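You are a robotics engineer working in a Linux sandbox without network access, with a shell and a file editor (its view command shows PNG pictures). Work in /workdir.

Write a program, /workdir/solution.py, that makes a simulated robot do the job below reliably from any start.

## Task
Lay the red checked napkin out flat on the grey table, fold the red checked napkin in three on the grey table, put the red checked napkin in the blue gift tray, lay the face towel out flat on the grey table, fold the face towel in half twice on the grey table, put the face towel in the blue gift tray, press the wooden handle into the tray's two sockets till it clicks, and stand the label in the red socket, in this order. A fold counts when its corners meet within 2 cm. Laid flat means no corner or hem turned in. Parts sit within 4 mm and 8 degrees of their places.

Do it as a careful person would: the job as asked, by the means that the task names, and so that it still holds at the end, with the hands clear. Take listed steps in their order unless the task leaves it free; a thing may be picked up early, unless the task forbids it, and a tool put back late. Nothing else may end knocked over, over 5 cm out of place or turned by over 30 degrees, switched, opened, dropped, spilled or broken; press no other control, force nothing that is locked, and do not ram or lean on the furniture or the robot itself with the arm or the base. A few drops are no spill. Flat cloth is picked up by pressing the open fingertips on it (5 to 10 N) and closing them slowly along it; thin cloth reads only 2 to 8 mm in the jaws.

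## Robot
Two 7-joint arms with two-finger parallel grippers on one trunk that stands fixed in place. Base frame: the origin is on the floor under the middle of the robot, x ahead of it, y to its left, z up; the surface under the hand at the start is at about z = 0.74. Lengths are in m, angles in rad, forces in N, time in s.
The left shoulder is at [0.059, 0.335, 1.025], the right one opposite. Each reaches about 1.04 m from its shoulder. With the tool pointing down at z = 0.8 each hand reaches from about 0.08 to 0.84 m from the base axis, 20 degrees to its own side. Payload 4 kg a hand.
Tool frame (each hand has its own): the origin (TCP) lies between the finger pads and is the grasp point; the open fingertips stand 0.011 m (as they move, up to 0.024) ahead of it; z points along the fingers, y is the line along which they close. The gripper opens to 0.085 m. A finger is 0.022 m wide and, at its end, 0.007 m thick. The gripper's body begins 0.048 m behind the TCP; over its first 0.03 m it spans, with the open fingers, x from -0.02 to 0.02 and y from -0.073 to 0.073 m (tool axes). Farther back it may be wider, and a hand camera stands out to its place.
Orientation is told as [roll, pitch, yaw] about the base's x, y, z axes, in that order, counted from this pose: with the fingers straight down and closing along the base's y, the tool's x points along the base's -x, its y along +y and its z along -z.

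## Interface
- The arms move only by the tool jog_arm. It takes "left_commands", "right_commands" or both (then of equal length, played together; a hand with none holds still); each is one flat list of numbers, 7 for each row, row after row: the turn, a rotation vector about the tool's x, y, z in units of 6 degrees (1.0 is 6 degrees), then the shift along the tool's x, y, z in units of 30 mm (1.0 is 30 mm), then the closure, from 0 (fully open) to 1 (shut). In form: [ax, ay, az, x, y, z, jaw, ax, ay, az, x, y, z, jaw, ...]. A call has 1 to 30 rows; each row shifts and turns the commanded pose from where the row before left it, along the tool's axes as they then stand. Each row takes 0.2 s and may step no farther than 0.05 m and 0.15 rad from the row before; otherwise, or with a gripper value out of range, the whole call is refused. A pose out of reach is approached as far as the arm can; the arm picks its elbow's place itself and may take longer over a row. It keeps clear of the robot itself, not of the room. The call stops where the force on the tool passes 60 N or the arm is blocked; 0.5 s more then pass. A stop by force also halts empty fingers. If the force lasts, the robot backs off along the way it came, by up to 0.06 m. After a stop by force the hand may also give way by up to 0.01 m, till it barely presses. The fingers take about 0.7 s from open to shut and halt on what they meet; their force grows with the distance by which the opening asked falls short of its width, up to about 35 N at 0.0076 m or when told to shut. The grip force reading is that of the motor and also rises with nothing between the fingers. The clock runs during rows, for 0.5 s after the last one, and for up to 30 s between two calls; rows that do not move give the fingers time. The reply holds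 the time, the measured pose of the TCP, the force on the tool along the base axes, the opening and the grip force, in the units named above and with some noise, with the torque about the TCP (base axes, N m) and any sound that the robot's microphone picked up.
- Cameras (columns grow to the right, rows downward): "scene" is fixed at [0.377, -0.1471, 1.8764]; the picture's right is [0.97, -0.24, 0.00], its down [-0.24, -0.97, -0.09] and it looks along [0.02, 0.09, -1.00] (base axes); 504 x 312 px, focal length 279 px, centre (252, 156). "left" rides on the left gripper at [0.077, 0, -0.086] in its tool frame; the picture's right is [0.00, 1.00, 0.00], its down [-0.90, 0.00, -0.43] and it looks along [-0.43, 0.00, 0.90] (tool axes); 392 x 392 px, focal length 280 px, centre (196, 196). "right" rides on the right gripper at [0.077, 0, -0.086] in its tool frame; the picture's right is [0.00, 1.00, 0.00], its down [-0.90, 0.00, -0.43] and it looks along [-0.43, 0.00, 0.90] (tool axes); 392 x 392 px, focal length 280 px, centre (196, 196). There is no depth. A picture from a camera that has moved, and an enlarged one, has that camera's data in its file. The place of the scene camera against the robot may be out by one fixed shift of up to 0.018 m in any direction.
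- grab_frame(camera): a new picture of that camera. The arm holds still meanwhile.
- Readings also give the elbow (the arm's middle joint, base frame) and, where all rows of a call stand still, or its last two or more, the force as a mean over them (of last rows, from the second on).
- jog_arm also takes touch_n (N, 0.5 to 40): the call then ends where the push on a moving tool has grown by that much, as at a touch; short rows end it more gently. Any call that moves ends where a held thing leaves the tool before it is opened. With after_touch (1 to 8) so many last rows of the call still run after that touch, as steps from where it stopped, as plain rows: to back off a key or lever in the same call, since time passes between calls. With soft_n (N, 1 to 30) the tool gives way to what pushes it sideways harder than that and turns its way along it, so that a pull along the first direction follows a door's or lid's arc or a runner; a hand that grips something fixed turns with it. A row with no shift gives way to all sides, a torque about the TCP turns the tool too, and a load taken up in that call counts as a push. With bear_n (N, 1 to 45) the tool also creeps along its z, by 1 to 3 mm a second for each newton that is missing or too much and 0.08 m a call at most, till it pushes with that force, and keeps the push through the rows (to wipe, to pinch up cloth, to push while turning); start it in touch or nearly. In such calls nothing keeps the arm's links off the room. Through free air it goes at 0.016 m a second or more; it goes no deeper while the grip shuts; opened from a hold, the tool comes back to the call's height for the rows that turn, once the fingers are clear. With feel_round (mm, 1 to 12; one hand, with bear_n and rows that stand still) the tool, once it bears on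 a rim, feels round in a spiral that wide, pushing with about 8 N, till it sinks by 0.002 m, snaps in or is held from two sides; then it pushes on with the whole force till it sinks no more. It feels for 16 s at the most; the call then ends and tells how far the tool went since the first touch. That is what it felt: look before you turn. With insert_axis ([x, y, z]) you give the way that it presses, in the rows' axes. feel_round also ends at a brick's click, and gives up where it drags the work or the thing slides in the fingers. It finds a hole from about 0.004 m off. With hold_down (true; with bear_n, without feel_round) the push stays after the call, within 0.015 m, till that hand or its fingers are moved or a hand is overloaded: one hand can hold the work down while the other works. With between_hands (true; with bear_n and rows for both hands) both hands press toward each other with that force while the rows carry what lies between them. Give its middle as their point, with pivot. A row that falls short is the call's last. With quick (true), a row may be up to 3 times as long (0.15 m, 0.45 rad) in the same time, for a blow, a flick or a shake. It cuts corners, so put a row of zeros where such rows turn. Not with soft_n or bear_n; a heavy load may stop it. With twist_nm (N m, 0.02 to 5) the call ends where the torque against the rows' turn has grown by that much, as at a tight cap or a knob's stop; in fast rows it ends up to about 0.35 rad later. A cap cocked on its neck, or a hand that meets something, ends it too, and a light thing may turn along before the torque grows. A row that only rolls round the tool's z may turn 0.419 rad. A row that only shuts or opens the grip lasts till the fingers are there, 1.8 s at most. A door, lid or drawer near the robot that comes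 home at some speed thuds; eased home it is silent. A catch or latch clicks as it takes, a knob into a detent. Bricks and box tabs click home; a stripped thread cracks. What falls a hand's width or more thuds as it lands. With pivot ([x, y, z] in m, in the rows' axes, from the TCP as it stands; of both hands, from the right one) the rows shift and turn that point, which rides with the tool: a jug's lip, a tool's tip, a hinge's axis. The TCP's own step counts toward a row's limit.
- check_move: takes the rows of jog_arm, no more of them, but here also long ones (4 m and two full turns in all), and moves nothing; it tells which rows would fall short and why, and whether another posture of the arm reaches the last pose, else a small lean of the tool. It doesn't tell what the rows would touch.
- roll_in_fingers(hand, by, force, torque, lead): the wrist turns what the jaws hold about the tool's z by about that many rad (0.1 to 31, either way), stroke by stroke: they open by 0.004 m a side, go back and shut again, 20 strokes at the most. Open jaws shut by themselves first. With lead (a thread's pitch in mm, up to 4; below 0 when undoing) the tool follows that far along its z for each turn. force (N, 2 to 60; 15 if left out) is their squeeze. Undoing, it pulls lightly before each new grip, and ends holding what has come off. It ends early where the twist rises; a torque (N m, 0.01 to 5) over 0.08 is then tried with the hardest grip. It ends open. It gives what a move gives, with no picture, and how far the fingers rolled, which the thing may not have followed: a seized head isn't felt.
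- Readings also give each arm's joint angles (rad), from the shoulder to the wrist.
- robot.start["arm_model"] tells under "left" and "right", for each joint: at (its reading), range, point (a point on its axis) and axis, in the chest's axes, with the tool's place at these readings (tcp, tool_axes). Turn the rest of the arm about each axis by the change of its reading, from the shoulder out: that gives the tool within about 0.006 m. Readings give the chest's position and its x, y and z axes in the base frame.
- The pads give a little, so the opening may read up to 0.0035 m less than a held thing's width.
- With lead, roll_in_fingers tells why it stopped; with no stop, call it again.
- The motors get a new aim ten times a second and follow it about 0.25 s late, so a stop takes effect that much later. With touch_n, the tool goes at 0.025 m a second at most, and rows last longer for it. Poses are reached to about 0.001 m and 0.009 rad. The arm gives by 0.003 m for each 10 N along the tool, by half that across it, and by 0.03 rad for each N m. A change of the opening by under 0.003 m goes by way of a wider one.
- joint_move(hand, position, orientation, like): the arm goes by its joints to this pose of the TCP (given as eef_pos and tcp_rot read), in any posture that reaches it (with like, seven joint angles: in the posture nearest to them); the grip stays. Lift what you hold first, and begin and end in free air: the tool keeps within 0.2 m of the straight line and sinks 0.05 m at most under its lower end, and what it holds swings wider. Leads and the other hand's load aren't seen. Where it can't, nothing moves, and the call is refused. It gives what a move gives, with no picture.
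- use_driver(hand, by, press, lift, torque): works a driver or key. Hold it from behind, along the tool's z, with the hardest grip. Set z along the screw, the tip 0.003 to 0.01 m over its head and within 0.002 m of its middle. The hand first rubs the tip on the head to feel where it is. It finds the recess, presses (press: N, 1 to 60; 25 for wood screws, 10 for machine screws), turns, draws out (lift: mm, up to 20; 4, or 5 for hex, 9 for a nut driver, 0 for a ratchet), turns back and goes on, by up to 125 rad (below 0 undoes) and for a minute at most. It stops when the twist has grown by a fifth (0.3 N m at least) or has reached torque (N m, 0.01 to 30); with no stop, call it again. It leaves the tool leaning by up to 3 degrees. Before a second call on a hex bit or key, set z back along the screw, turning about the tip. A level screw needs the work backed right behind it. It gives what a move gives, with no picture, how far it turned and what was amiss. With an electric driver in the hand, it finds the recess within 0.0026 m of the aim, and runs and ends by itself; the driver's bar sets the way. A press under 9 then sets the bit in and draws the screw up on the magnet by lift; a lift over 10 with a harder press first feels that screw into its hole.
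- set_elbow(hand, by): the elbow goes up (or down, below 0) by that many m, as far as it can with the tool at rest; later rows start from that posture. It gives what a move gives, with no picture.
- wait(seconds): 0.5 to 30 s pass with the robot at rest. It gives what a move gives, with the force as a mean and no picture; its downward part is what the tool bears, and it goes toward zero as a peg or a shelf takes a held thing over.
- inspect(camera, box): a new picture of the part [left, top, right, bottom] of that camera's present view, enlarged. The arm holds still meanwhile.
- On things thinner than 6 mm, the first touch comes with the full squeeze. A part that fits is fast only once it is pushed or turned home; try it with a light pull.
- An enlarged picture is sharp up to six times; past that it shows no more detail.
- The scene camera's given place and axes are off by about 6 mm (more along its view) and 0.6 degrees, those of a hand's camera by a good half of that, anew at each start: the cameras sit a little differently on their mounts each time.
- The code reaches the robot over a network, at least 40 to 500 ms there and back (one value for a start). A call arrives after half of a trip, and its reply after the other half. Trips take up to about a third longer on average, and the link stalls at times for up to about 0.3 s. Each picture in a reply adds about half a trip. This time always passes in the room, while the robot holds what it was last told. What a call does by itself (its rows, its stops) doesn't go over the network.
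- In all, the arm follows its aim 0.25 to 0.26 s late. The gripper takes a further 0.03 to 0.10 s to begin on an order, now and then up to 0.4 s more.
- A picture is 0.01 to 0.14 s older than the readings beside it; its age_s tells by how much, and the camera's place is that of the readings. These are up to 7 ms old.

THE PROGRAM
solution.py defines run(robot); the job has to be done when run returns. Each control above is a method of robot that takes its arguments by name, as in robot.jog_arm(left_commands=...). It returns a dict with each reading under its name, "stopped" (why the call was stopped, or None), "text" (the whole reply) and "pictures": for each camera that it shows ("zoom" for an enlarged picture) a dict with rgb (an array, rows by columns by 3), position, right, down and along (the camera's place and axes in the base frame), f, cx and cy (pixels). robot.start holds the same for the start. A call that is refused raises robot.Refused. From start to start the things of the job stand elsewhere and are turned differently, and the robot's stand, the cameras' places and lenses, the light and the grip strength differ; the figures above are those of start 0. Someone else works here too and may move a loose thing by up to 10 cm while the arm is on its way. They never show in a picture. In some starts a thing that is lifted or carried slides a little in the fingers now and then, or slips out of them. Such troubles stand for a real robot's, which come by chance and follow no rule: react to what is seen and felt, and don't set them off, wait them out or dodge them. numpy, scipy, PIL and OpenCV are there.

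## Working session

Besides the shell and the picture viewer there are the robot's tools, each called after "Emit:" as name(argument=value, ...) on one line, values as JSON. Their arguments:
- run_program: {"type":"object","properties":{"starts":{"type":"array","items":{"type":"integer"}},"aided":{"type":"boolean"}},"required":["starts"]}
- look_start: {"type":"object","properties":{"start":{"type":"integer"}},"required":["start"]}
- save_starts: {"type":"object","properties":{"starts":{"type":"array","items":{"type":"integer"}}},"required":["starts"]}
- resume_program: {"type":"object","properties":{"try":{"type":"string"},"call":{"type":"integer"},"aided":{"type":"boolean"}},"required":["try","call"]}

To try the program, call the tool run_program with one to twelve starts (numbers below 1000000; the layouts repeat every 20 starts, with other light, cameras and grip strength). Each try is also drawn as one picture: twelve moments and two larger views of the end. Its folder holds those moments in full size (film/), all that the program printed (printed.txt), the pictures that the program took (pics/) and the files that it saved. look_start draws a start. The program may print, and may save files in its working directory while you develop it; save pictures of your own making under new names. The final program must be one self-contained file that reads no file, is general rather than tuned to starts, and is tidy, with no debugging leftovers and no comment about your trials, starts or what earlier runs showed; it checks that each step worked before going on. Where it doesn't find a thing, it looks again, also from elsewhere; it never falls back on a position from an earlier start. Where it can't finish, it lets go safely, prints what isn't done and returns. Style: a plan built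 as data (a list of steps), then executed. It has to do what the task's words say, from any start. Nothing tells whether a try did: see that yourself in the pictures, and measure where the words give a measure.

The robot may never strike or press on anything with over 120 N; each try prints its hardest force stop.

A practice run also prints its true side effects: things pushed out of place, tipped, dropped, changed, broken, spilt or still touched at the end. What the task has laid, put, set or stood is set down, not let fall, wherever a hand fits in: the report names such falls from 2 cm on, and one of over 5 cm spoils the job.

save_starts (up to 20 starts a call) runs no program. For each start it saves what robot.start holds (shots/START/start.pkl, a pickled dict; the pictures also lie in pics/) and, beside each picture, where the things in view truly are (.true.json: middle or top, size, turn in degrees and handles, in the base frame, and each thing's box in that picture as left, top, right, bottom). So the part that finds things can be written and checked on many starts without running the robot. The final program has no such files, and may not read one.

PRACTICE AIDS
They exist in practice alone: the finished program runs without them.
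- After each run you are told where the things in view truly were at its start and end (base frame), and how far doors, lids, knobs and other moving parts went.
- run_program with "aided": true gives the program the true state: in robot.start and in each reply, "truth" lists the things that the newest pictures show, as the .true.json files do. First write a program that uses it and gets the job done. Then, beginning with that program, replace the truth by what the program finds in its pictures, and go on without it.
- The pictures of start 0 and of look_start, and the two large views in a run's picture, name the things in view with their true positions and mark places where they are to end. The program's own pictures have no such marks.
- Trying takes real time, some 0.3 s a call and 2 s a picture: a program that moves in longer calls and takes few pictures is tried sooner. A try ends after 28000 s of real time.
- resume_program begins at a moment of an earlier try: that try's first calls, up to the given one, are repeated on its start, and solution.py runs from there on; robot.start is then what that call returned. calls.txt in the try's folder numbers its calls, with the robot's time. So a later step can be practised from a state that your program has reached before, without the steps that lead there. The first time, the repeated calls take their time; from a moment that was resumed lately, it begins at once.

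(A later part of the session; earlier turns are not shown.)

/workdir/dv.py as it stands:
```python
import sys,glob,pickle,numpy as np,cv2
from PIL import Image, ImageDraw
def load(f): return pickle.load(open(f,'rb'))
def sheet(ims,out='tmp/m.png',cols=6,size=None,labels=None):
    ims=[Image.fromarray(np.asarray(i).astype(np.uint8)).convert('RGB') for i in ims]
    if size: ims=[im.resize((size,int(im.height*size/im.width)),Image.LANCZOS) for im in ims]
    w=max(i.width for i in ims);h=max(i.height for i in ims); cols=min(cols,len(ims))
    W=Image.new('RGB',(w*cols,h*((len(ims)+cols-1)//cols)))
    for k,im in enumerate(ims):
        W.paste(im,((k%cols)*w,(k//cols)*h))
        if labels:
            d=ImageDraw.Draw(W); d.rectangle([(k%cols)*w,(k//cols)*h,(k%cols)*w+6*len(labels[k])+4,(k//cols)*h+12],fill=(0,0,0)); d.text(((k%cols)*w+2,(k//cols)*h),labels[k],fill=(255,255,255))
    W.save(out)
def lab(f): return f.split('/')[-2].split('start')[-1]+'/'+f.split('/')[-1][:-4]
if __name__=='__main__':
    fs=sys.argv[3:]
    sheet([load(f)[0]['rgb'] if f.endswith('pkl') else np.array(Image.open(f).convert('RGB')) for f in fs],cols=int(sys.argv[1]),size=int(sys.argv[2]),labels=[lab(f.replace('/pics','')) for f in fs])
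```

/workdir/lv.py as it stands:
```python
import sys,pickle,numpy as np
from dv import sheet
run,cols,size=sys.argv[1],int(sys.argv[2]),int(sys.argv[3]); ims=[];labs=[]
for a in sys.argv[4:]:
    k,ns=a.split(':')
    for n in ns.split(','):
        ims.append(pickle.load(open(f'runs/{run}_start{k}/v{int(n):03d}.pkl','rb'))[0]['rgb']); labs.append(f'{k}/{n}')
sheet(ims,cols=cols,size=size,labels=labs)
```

View /workdir/tmp/m.png

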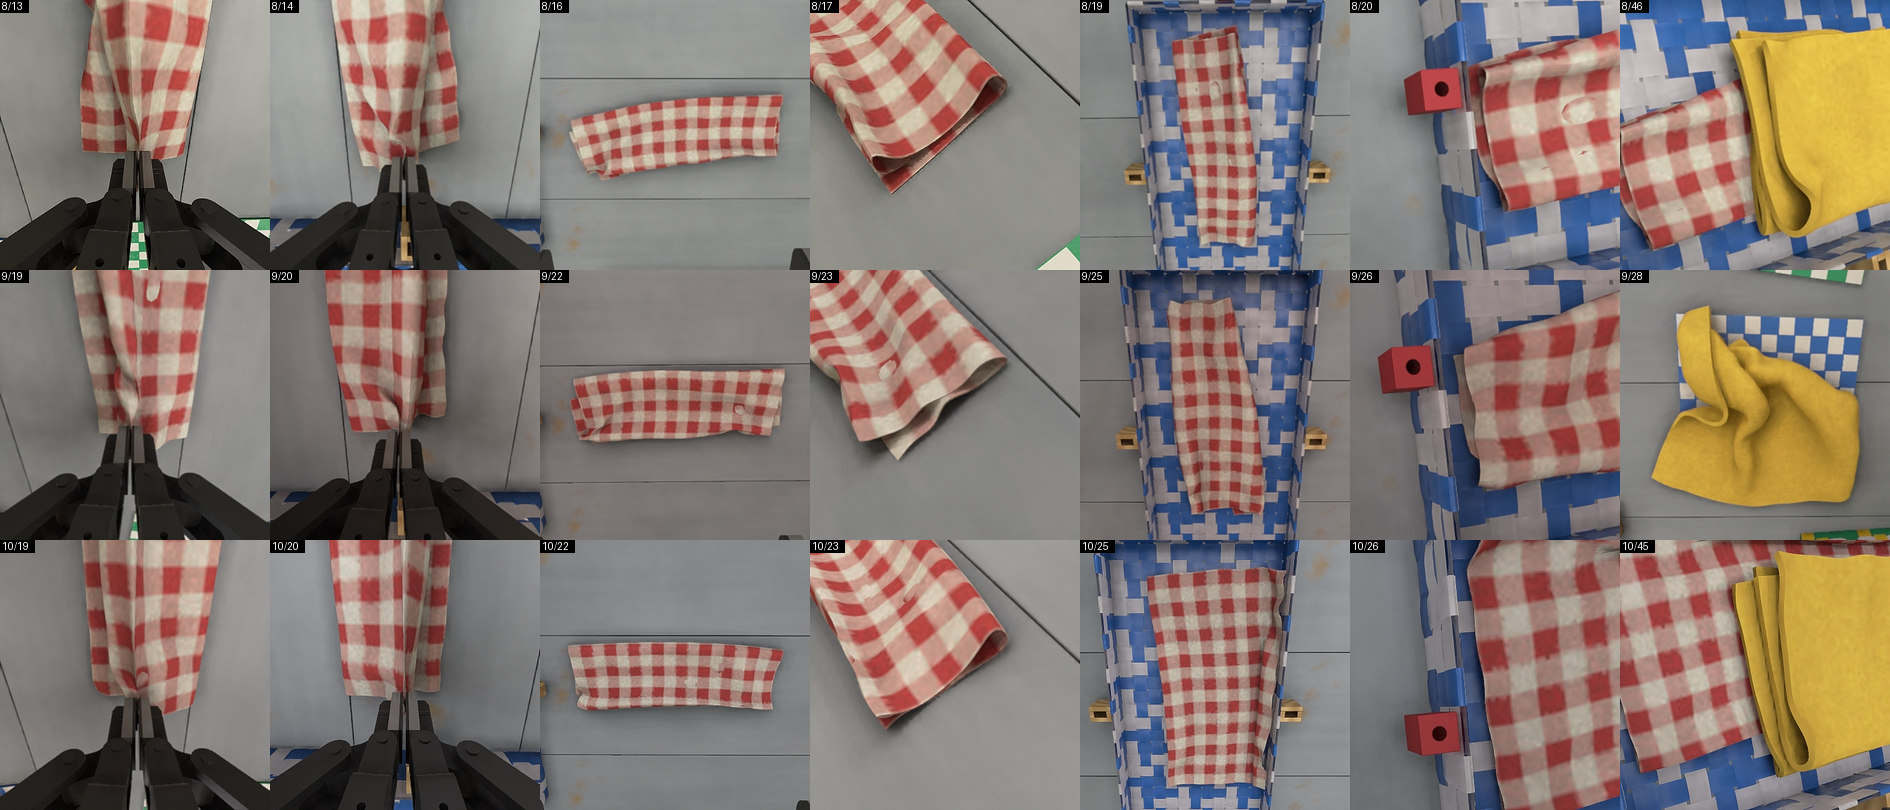

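```bash
cd /workdir && for k in 8 9 10 0 1 2 3; do echo == $k; grep -A14 -E ' fold \(0.045' runs/021_start$k/log.txt | grep -E 'fold|touch|shut|lifted|STOP' | sed -e 's/err \[[^]]*\]//' -e 's/ q \[.*//' | cut -c1-230; done
```

```text
== 8
  761 fold (0.045, -0.006, 8, 0.08) [[0.47, -0.0, 0.76, 1.68, 0.0, -0.08], [0.49, -0.24, 0.76, -4.6, 0.0, -0.08]]
  776 touch left t 233.6 p [0.464, -0.004, 0.763, 1.679, -0.001, -0.066]  F [-2.8, 2.5, 8.3] open 0.0461
  776 touch right t 233.6 p [0.49, -0.244, 0.763, -4.599, -0.003, -0.068]  F [-2.7, -0.4, 9.1] open 0.0457
  786 shut left t 235.1 p [0.486, -0.004, 0.766, 1.679, 0.002, -0.075]  F [-2.0, -1.7, 5.7] open 0.0101
  786 shut right t 235.1 p [0.513, -0.24, 0.766, -4.595, -0.004, -0.08]  F [-3.0, 0.2, 10.5] open 0.0063
  794 lifted left t 236.1 p [0.488, -0.002, 0.772, 1.681, -0.004, -0.072]  F [-0.4, 0.1, 0.1] open 0.0097
  794 lifted right t 236.1 p [0.515, -0.241, 0.774, -4.596, -0.002, -0.077]  F [0.8, -0.2, -0.2] open 0.0063
 1791 fold (0.045, -0.006, 8, 0.13) [[0.41, -0.01, 0.76, 0.04, 0.0, -0.13], [0.52, -0.0, 0.77, -3.1, -0.15, 0.13]]
 1805 touch left t 555.5 p [0.407, -0.006, 0.765, 0.049, 0.007, -0.127]  F [-1.4, -0.1, 7.5] open 0.0458
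 1805 touch right t 555.5 p [0.522, -0.002, 0.766, -3.093, -0.154, 0.127]  F [-1.4, -0.2, 7.5] open 0.0457
 1811 shut left t 557.0 p [0.41, -0.027, 0.768, 0.047, 0.002, -0.131]  F [1.0, 2.0, 8.8] open 0.0079
 1811 shut right t 557.0 p [0.524, -0.023, 0.768, -3.094, -0.155, 0.128]  F [-0.9, 2.8, 8.8] open 0.0068
 1815 lifted left t 558.0 p [0.408, -0.032, 0.776, 0.046, 0.007, -0.127]  F [-0.1, 0.1, -0.2] open 0.0068
 1815 lifted right t 558.0 p [0.522, -0.029, 0.774, -3.096, -0.159, 0.133]  F [0.5, -0.5, 0.0] open 0.0068
 1850 fold (0.05, -0.008, 8, 0.25) [[0.49, -0.13, 0.77, -0.1, 0.0, -0.25]]
== 9
 1112 fold (0.045, -0.006, 8, 0.08) [[0.46, 0.0, 0.76, 1.58, 0.0, -0.08], [0.46, -0.23, 0.76, -4.7, 0.0, -0.08]]
 1132 touch left t 311.8 p [0.458, 0.004, 0.763, 1.579, 0.0, -0.068]  F [-1.3, 0.7, 8.4] open 0.0454
 1132 touch right t 311.8 p [0.458, -0.231, 0.764, -4.695, 0.004, -0.07]  F [-0.8, -1.2, 9.1] open 0.0452
 1142 shut left t 313.2 p [0.48, 0.003, 0.765, 1.579, 0.002, -0.073]  F [-0.8, -0.3, 7.4] open 0.0064
 1142 shut right t 313.2 p [0.48, -0.229, 0.766, -4.696, -0.002, -0.079]  F [-2.6, -0.7, 8.8] open 0.0049
 1151 lifted left t 314.8 p [0.482, 0.004, 0.773, 1.58, -0.002, -0.072]  F [0.0, 0.9, 0.4] open 0.0058
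 1151 lifted right t 314.8 p [0.483, -0.23, 0.773, -4.695, 0.0, -0.077]  F [0.4, 0.5, 0.2] open 0.0018
 1189 touch right t 323.8 p [0.465, -0.23, 0.763, -4.704, 0.005, -0.073]  F [-1.4, -1.9, 8.3] open 0.0491
 1196 shut right t 325.2 p [0.49, -0.229, 0.766, -4.707, 0.002, -0.082]  F [-1.8, -0.4, 5.8] open 0.0068
 1202 lifted right t 326.2 p [0.492, -0.229, 0.775, -4.707, 0.002, -0.079]  F [-0.1, 1.2, 0.4] open 0.0068
 1694 fold (0.045, -0.006, 8, 0.13) [[0.36, -0.0, 0.76, -0.0, 0.0, -0.13], [0.47, -0.0, 0.77, -3.14, -0.15, 0.13]]
 1712 touch left t 480.1 p [0.354, -0.002, 0.765, -0.003, 0.004, -0.124]  F [-1.1, 1.1, 9.2] open 0.0454
 1712 touch right t 480.1 p [0.471, -0.002, 0.766, -3.141, -0.157, 0.125]  F [-2.2, 0.1, 7.0] open 0.0455
 1720 shut left t 482.1 p [0.355, -0.024, 0.769, 0.002, -0.002, -0.135]  F [1.3, 2.1, 10.6] open 0.0044
 1720 shut right t 482.1 p [0.472, -0.023, 0.768, -3.148, -0.152, 0.131]  F [0.8, 3.3, 8.3] open 0.0063
 1725 lifted left t 483.2 p [0.354, -0.027, 0.776, 0.0, 0.005, -0.131]  F [0.3, 0.7, -0.1] open 0.0044
 1725 lifted right t 483.2 p [0.471, -0.03, 0.775, -3.148, -0.154, 0.136]  F [-0.2, 0.3, 0.3] open 0.0063
 1758 touch left t 492.2 p [0.357, -0.008, 0.764, -0.002, -0.004, -0.124]  F [-1.0, 1.0, 7.6] open 0.0492
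 1764 shut left t 493.8 p [0.358, -0.032, 0.769, -0.005, -0.007, -0.129]  F [1.1, 2.6, 9.4] open 0.0047
 1768 lifted left t 494.8 p [0.357, -0.036, 0.776, -0.003, 0.0, -0.129]  F [0.1, 0.6, 0.9] open 0.0047
 1800 touch left t 503.8 p [0.357, -0.011, 0.764, 0.002, -0.002, -0.131]  F [-1.7, 1.5, 8.0] open 0.0529
 1806 shut left t 505.3 p [0.358, -0.038, 0.768, 0.003, -0.007, -0.134]  F [0.1, 2.8, 10.4] open 0.0052
== 10
  955 fold (0.045, -0.006, 8, 0.08) [[0.46, -0.01, 0.76, 1.56, 0.0, -0.08], [0.46, -0.24, 0.76, -4.72, 0.0, -0.08]]
  975 touch left t 294.5 p [0.46, -0.004, 0.763, 1.559, 0.002, -0.072]  F [-0.6, 2.2, 8.4] open 0.0456
  975 touch right t 294.5 p [0.46, -0.239, 0.764, -4.723, 0.002, -0.068]  F [0.1, -1.1, 8.9] open 0.0453
  985 shut left t 295.9 p [0.483, -0.007, 0.765, 1.558, 0.007, -0.08]  F [-1.8, -1.5, 4.9] open 0.0024
  985 shut right t 295.9 p [0.482, -0.237, 0.766, -4.721, 0.002, -0.071]  F [-1.3, 1.3, 8.7] open 0.0046
  993 lifted left t 297.4 p [0.485, -0.004, 0.774, 1.56, 0.004, -0.079]  F [-0.2, -0.8, -0.7] open 0.0022
  993 lifted right t 297.4 p [0.485, -0.239, 0.774, -4.721, 0.002, -0.069]  F [0.2, -0.7, 1.0] open 0.0026
 1027 touch left t 305.7 p [0.467, -0.006, 0.763, 1.562, 0.0, -0.073]  F [0.2, 1.2, 8.7] open 0.0497
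 1027 touch right t 305.7 p [0.466, -0.24, 0.763, -4.721, -0.002, -0.07]  F [-1.5, -0.1, 8.2] open 0.0492
 1038 shut left t 307.5 p [0.492, -0.008, 0.765, 1.56, 0.007, -0.084]  F [0.2, -0.7, 5.1] open 0.0083
 1038 shut right t 307.5 p [0.49, -0.24, 0.766, -4.723, 0.0, -0.078]  F [-2.6, 0.5, 7.4] open 0.0064
 1046 lifted left t 309.0 p [0.495, -0.007, 0.773, 1.561, 0.004, -0.079]  F [-0.1, 0.8, -0.1] open 0.0083
 1046 lifted right t 309.0 p [0.493, -0.24, 0.774, -4.723, 0.002, -0.075]  F [-0.4, 1.1, 0.1] open 0.0022
 1612 fold (0.045, -0.006, 8, 0.13) [[0.43, -0.0, 0.76, -0.04, 0.0, -0.13], [0.55, -0.01, 0.77, -3.18, -0.15, 0.13]]
 1627 touch left t 506.3 p [0.429, -0.003, 0.765, -0.042, 0.005, -0.124]  F [-1.9, 1.4, 8.8] open 0.0452
 1627 touch right t 506.3 p [0.546, -0.006, 0.766, -3.18, -0.154, 0.126]  F [-1.1, 0.3, 7.1] open 0.0451
 1635 shut left t 508.1 p [0.431, -0.026, 0.769, -0.04, -0.002, -0.131]  F [0.7, 2.3, 9.8] open 0.0068
 1635 shut right t 508.1 p [0.546, -0.026, 0.768, -3.178, -0.152, 0.131]  F [-0.9, 1.9, 8.6] open 0.011
 1640 lifted left t 509.1 p [0.428, -0.029, 0.775, -0.042, 0.005, -0.127]  F [0.8, -0.2, 0.1] open 0.0066
 1640 lifted right t 509.1 p [0.544, -0.033, 0.774, -3.18, -0.157, 0.136]  F [0.2, 0.1, 0.3] open 0.0102
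 1669 STOP None ['left hand out of reach, approached as far as the arm can: row 5 (row 5: the arm would meet the other arm; short by 0.003 m and 0.0 rad)'] {'left': [0.426, -0.219, 0.914, -0.047, 0.014, 0.004], 'right': [0.535, -0
 1681 fold (0.05, -0.008, 8, 0.25) [[0.49, -0.13, 0.77, -0.09, 0.0, -0.25]]
== 0
  398 fold (0.045, -0.006, 8, 0.13) [[0.36, 0.0, 0.76, -0.03, 0.0, -0.13], [0.48, -0.0, 0.77, -3.17, -0.15, 0.13]]
  417 touch left t 110.1 p [0.361, -0.002, 0.765, -0.03, 0.002, -0.119]  F [-0.9, 2.1, 8.3] open 0.0458
  417 touch right t 110.1 p [0.48, -0.002, 0.766, -3.169, -0.148, 0.12]  F [-1.3, 0.3, 6.8] open 0.046
  429 shut left t 111.5 p [0.362, -0.023, 0.768, -0.028, 0.007, -0.126]  F [-0.6, 1.0, 8.9] open 0.0066
  429 shut right t 111.5 p [0.479, -0.022, 0.769, -3.175, -0.152, 0.126]  F [-0.7, 2.6, 9.2] open 0.0066
  441 lifted left t 113.0 p [0.361, -0.027, 0.776, -0.028, 0.009, -0.126]  F [0.4, 0.1, -0.5] open 0.0042
  441 lifted right t 113.0 p [0.479, -0.029, 0.774, -3.175, -0.152, 0.128]  F [0.5, 1.1, 1.3] open 0.0056
  493 touch left t 121.2 p [0.365, -0.003, 0.764, -0.029, -0.002, -0.126]  F [-1.2, 2.3, 8.2] open 0.0496
  503 shut left t 122.6 p [0.365, -0.026, 0.769, -0.024, -0.005, -0.136]  F [0.2, 2.5, 9.7] open 0.0059
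  510 lifted left t 123.6 p [0.364, -0.029, 0.777, -0.03, 0.002, -0.135]  F [0.7, 0.3, 0.4] open 0.0036
  559 touch left t 132.6 p [0.364, -0.006, 0.764, -0.031, -0.002, -0.124]  F [-1.3, 1.9, 8.2] open 0.0534
  569 shut left t 134.0 p [0.365, -0.034, 0.768, -0.031, -0.002, -0.135]  F [0.1, 2.6, 7.4] open 0.0051
 1296 fold (0.045, -0.006, 8, 0.13) [[0.38, 0.0, 0.77, -0.05, -0.15, -0.13], [0.49, -0.0, 0.76, -0.05, 0.45, -0.13]]
 1308 touch left t 365.0 p [0.376, 0.002, 0.766, -0.052, -0.14, -0.127]  F [-1.9, 1.2, 7.9] open 0.0456
 1308 touch right t 365.0 p [0.49, -0.004, 0.767, -0.046, 0.449, -0.127]  F [1.9, 0.3, 7.6] open 0.0462
 1315 shut left t 366.4 p [0.377, -0.02, 0.77, -0.046, -0.145, -0.134]  F [1.2, 3.0, 9.9] open 0.0074
 1315 shut right t 366.4 p [0.49, -0.025, 0.77, -0.049, 0.452, -0.127]  F [0.1, 0.7, 8.6] open 0.0078
 1320 lifted left t 367.4 p [0.375, -0.023, 0.778, -0.047, -0.14, -0.131]  F [1.0, -0.4, 0.6] open 0.0071
 1320 lifted right t 367.4 p [0.488, -0.031, 0.776, -0.051, 0.454, -0.132]  F [-0.6, 0.8, 0.8] open 0.0078
 1361 fold (0.05, -0.008, 8, 0.25) [[0.43, -0.14, 0.77, -0.06, 0.0, -0.25]]
== 1
  445 fold (0.045, -0.006, 8, 0.13) [[0.44, -0.01, 0.76, 0.01, 0.0, -0.13], [0.55, -0.01, 0.77, -3.13, -0.3, 0.13]]
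  464 touch left t 134.7 p [0.44, -0.009, 0.765, 0.013, 0.005, -0.129]  F [-1.6, 0.7, 8.6] open 0.0456
  464 touch right t 134.7 p [0.55, -0.01, 0.767, -3.131, -0.304, 0.124]  F [0.9, 0.4, 6.8] open 0.0454
  477 shut left t 136.6 p [0.443, -0.031, 0.769, 0.011, 0.003, -0.129]  F [0.5, 1.2, 9.8] open 0.0085
  477 shut right t 136.6 p [0.55, -0.03, 0.768, -3.135, -0.305, 0.133]  F [0.0, 2.0, 7.8] open 0.0099
  483 lifted left t 137.6 p [0.441, -0.034, 0.776, 0.011, 0.008, -0.125]  F [2.0, 0.8, 0.7] open 0.0075
  483 lifted right t 137.6 p [0.549, -0.036, 0.775, -3.136, -0.309, 0.135]  F [-2.4, -0.2, 0.0] open 0.0099
  518 STOP None ['left hand out of reach, approached as far as the arm can: row 4 (row 4: the arm would meet the other arm; short by 0.006 m and 0.0 rad)'] {'left': [0.433, -0.232, 0.907, 0.012, 0.005, 0.003], 'right': [0.552, -0.
  531 fold (0.05, -0.008, 8, 0.25) [[0.49, -0.14, 0.77, -0.09, 0.0, -0.25]]
== 2
  512 fold (0.045, -0.006, 8, 0.13) [[0.44, 0.01, 0.76, 0.02, 0.0, -0.13], [0.55, 0.02, 0.77, -3.12, -0.15, 0.13]]
  533 touch left t 152.9 p [0.437, 0.013, 0.765, 0.023, 0.005, -0.129]  F [-1.5, 1.5, 7.5] open 0.0458
  533 touch right t 152.9 p [0.55, 0.015, 0.766, -3.11, -0.154, 0.122]  F [0.5, 0.9, 6.7] open 0.0458
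  544 shut left t 154.4 p [0.439, -0.008, 0.768, 0.023, 0.006, -0.133]  F [0.3, 3.7, 9.2] open 0.0064
  544 shut right t 154.4 p [0.551, -0.005, 0.768, -3.115, -0.157, 0.124]  F [-0.5, 2.9, 8.1] open 0.0109
  552 lifted left t 155.4 p [0.437, -0.011, 0.776, 0.021, 0.011, -0.131]  F [0.4, -0.7, 0.3] open 0.0051
  552 lifted right t 155.4 p [0.55, -0.012, 0.774, -3.117, -0.162, 0.129]  F [0.0, 0.2, 0.4] open 0.0104
  598 touch left t 164.2 p [0.44, 0.009, 0.765, 0.026, 0.0, -0.126]  F [-1.3, 1.2, 7.7] open 0.0492
  606 shut left t 165.7 p [0.443, -0.016, 0.769, 0.026, -0.004, -0.136]  F [1.0, 1.4, 10.5] open 0.0052
  613 lifted left t 166.8 p [0.44, -0.019, 0.775, 0.024, -0.002, -0.129]  F [-0.3, -1.0, -0.2] open 0.0052
  651 touch left t 175.9 p [0.44, 0.004, 0.764, 0.028, 0.002, -0.126]  F [-1.3, 0.4, 7.1] open 0.0536
  660 shut left t 177.3 p [0.442, -0.022, 0.768, 0.028, -0.004, -0.133]  F [0.1, 3.0, 10.9] open 0.0077
== 3
 1391 fold (0.045, -0.006, 8, 0.13) [[0.43, -0.0, 0.76, 0.01, 0.0, -0.13], [0.54, -0.0, 0.77, -3.13, -0.15, 0.13]]
 1408 touch left t 428.6 p [0.431, -0.001, 0.765, 0.011, 0.01, -0.124]  F [-1.5, 1.4, 7.8] open 0.0454
 1408 touch right t 428.6 p [0.543, -0.002, 0.766, -3.124, -0.152, 0.126]  F [-3.0, 0.4, 7.5] open 0.0462
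 1414 shut left t 430.0 p [0.433, -0.022, 0.769, 0.014, 0.007, -0.128]  F [3.4, 3.1, 9.3] open 0.0053
 1414 shut right t 430.0 p [0.544, -0.022, 0.768, -3.127, -0.152, 0.124]  F [-1.3, 2.0, 8.6] open 0.0067
 1420 lifted left t 431.0 p [0.432, -0.025, 0.776, 0.012, 0.012, -0.124]  F [1.2, 0.2, 1.1] open 0.0051
 1420 lifted right t 431.0 p [0.543, -0.029, 0.774, -3.13, -0.157, 0.129]  F [-0.5, -1.1, 1.2] open 0.0067
 1454 touch left t 439.2 p [0.434, -0.007, 0.764, 0.012, 0.002, -0.125]  F [-0.9, 2.4, 7.1] open 0.0496
 1460 shut left t 440.6 p [0.436, -0.03, 0.768, 0.014, -0.002, -0.132]  F [0.0, 2.5, 9.7] open 0.0053
 1465 lifted left t 441.6 p [0.434, -0.034, 0.775, 0.013, 0.005, -0.127]  F [0.2, 0.3, -0.7] open 0.0045
 1495 touch left t 449.8 p [0.434, -0.012, 0.764, 0.016, 0.002, -0.124]  F [-0.7, 1.6, 8.8] open 0.053
 1502 shut left t 451.2 p [0.437, -0.038, 0.769, 0.019, -0.002, -0.129]  F [0.1, 3.0, 9.3] open 0.0072
```

```bash
cd /workdir && python3 lv.py 021 6 310 0:24,26,27,29,30,31 1:10,12,13,15,16,17 2:11,13,14,16,17,18 8:39,41,42,44,45,46 10:38,40,41,43,44,45
```

```text
(no output)
```

View /workdir/tmp/m.png

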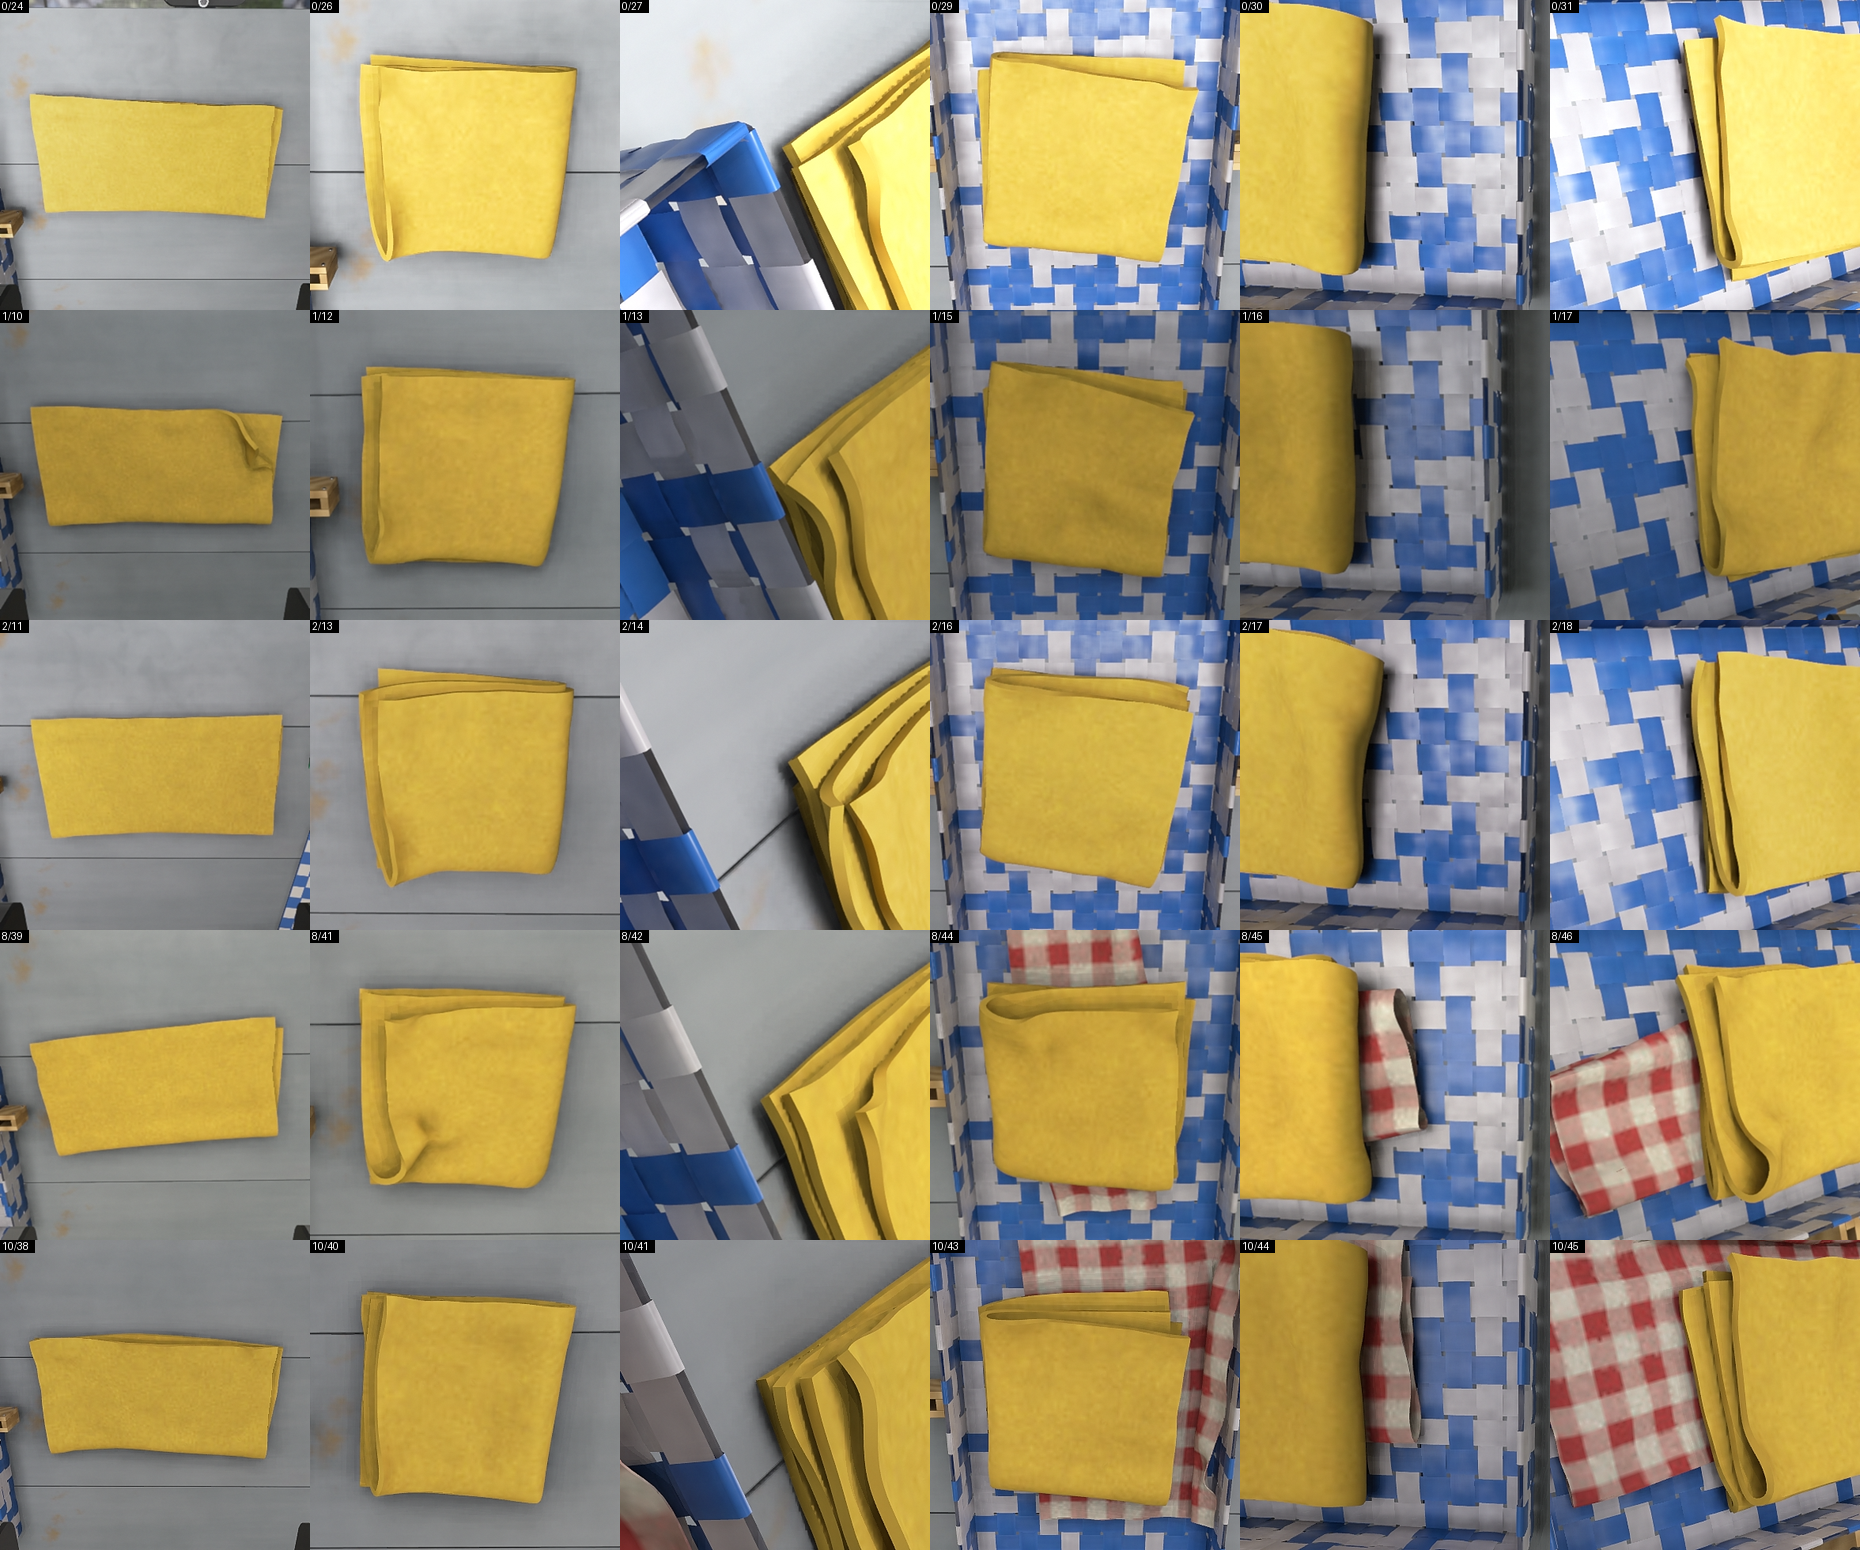

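```bash
cd /workdir && cat > seq.py <<'EOF'
import glob,sys,numpy as np
from PIL import Image
from dv import sheet
ims=[];labs=[]; cols=int(sys.argv[2]); size=int(sys.argv[3])
for a in sys.argv[4:]:
    k,lo,hi=(a.split(':')+['0','999'])[:3] if ':' not in a else a.split(':')
    fs=[f for f in sorted(glob.glob(f'runs/{sys.argv[1]}_start{k}/o_*.png')) if int(lo)<=int(f[-7:-4])<=int(hi)]
    for f in fs+[None]*(-len(fs)%cols):
        W=Image.new('RGB',(390,390))
        if f: W.paste(Image.open(f),(0,0))
        ims.append(np.array(W)); labs.append(f'{k} '+f[-7:-4] if f else '')
sheet(ims,'tmp/m.png',cols,size,labs)
EOF
python3 seq.py 021 9 215 5:0:18 6:0:20 7:0:18 8:0:12 9:0:18 10:0:18; grep -h slid runs/021_start{5,6,7}/log.txt | sed -e 's/err \[[^]]*\]//' -e 's/ q \[.*//' | head -12
```

```text
  943 slid left t 272.6 p [0.668, -0.019, 0.766, 1.637, -0.002, -0.002]  F [-0.5, 0.1, 3.9] open 0.0123
  943 slid right t 272.6 p [0.666, -0.239, 0.767, -1.508, 0.293, 0.0]  F [-0.2, -0.3, 2.7] open 0.0127
 1096 slid left t 328.7 p [0.354, -0.016, 0.766, 1.504, 0.143, 0.002]  F [1.2, 0.7, 4.6] open 0.0114
 1096 slid right t 328.7 p [0.353, -0.234, 0.766, -1.632, 0.154, 0.009]  F [1.5, 0.7, 5.1] open 0.0119
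 1249 slid left t 383.5 p [0.667, -0.015, 0.765, 1.562, -0.002, 0.002]  F [-0.8, -0.8, 4.1] open 0.0118
 1249 slid right t 383.5 p [0.667, -0.241, 0.768, -1.576, 0.3, 0.005]  F [-1.4, -0.5, 5.4] open 0.0118
 1391 slid left t 439.3 p [0.668, -0.016, 0.766, 1.562, 0.003, -0.002]  F [-1.0, -0.8, 5.5] open 0.0115
 1391 slid right t 439.3 p [0.666, -0.241, 0.768, -1.576, 0.302, 0.0]  F [-1.6, 0.4, 4.5] open 0.0117
 1161 slid left t 306.3 p [0.667, -0.022, 0.766, 4.693, -0.003, -0.003]  F [-1.1, 0.2, 4.5] open 0.0128
 1161 slid right t 306.3 p [0.668, -0.228, 0.766, -1.594, 0.002, 0.002]  F [0.1, -0.7, 4.4] open 0.0126
 1321 slid left t 364.2 p [0.666, -0.021, 0.766, 1.574, 0.005, 0.002]  F [-1.4, -0.7, 4.7] open 0.0117
 1321 slid right t 364.2 p [0.666, -0.237, 0.768, -1.569, 0.302, -0.004]  F [-0.8, 0.0, 5.4] open 0.0126
```

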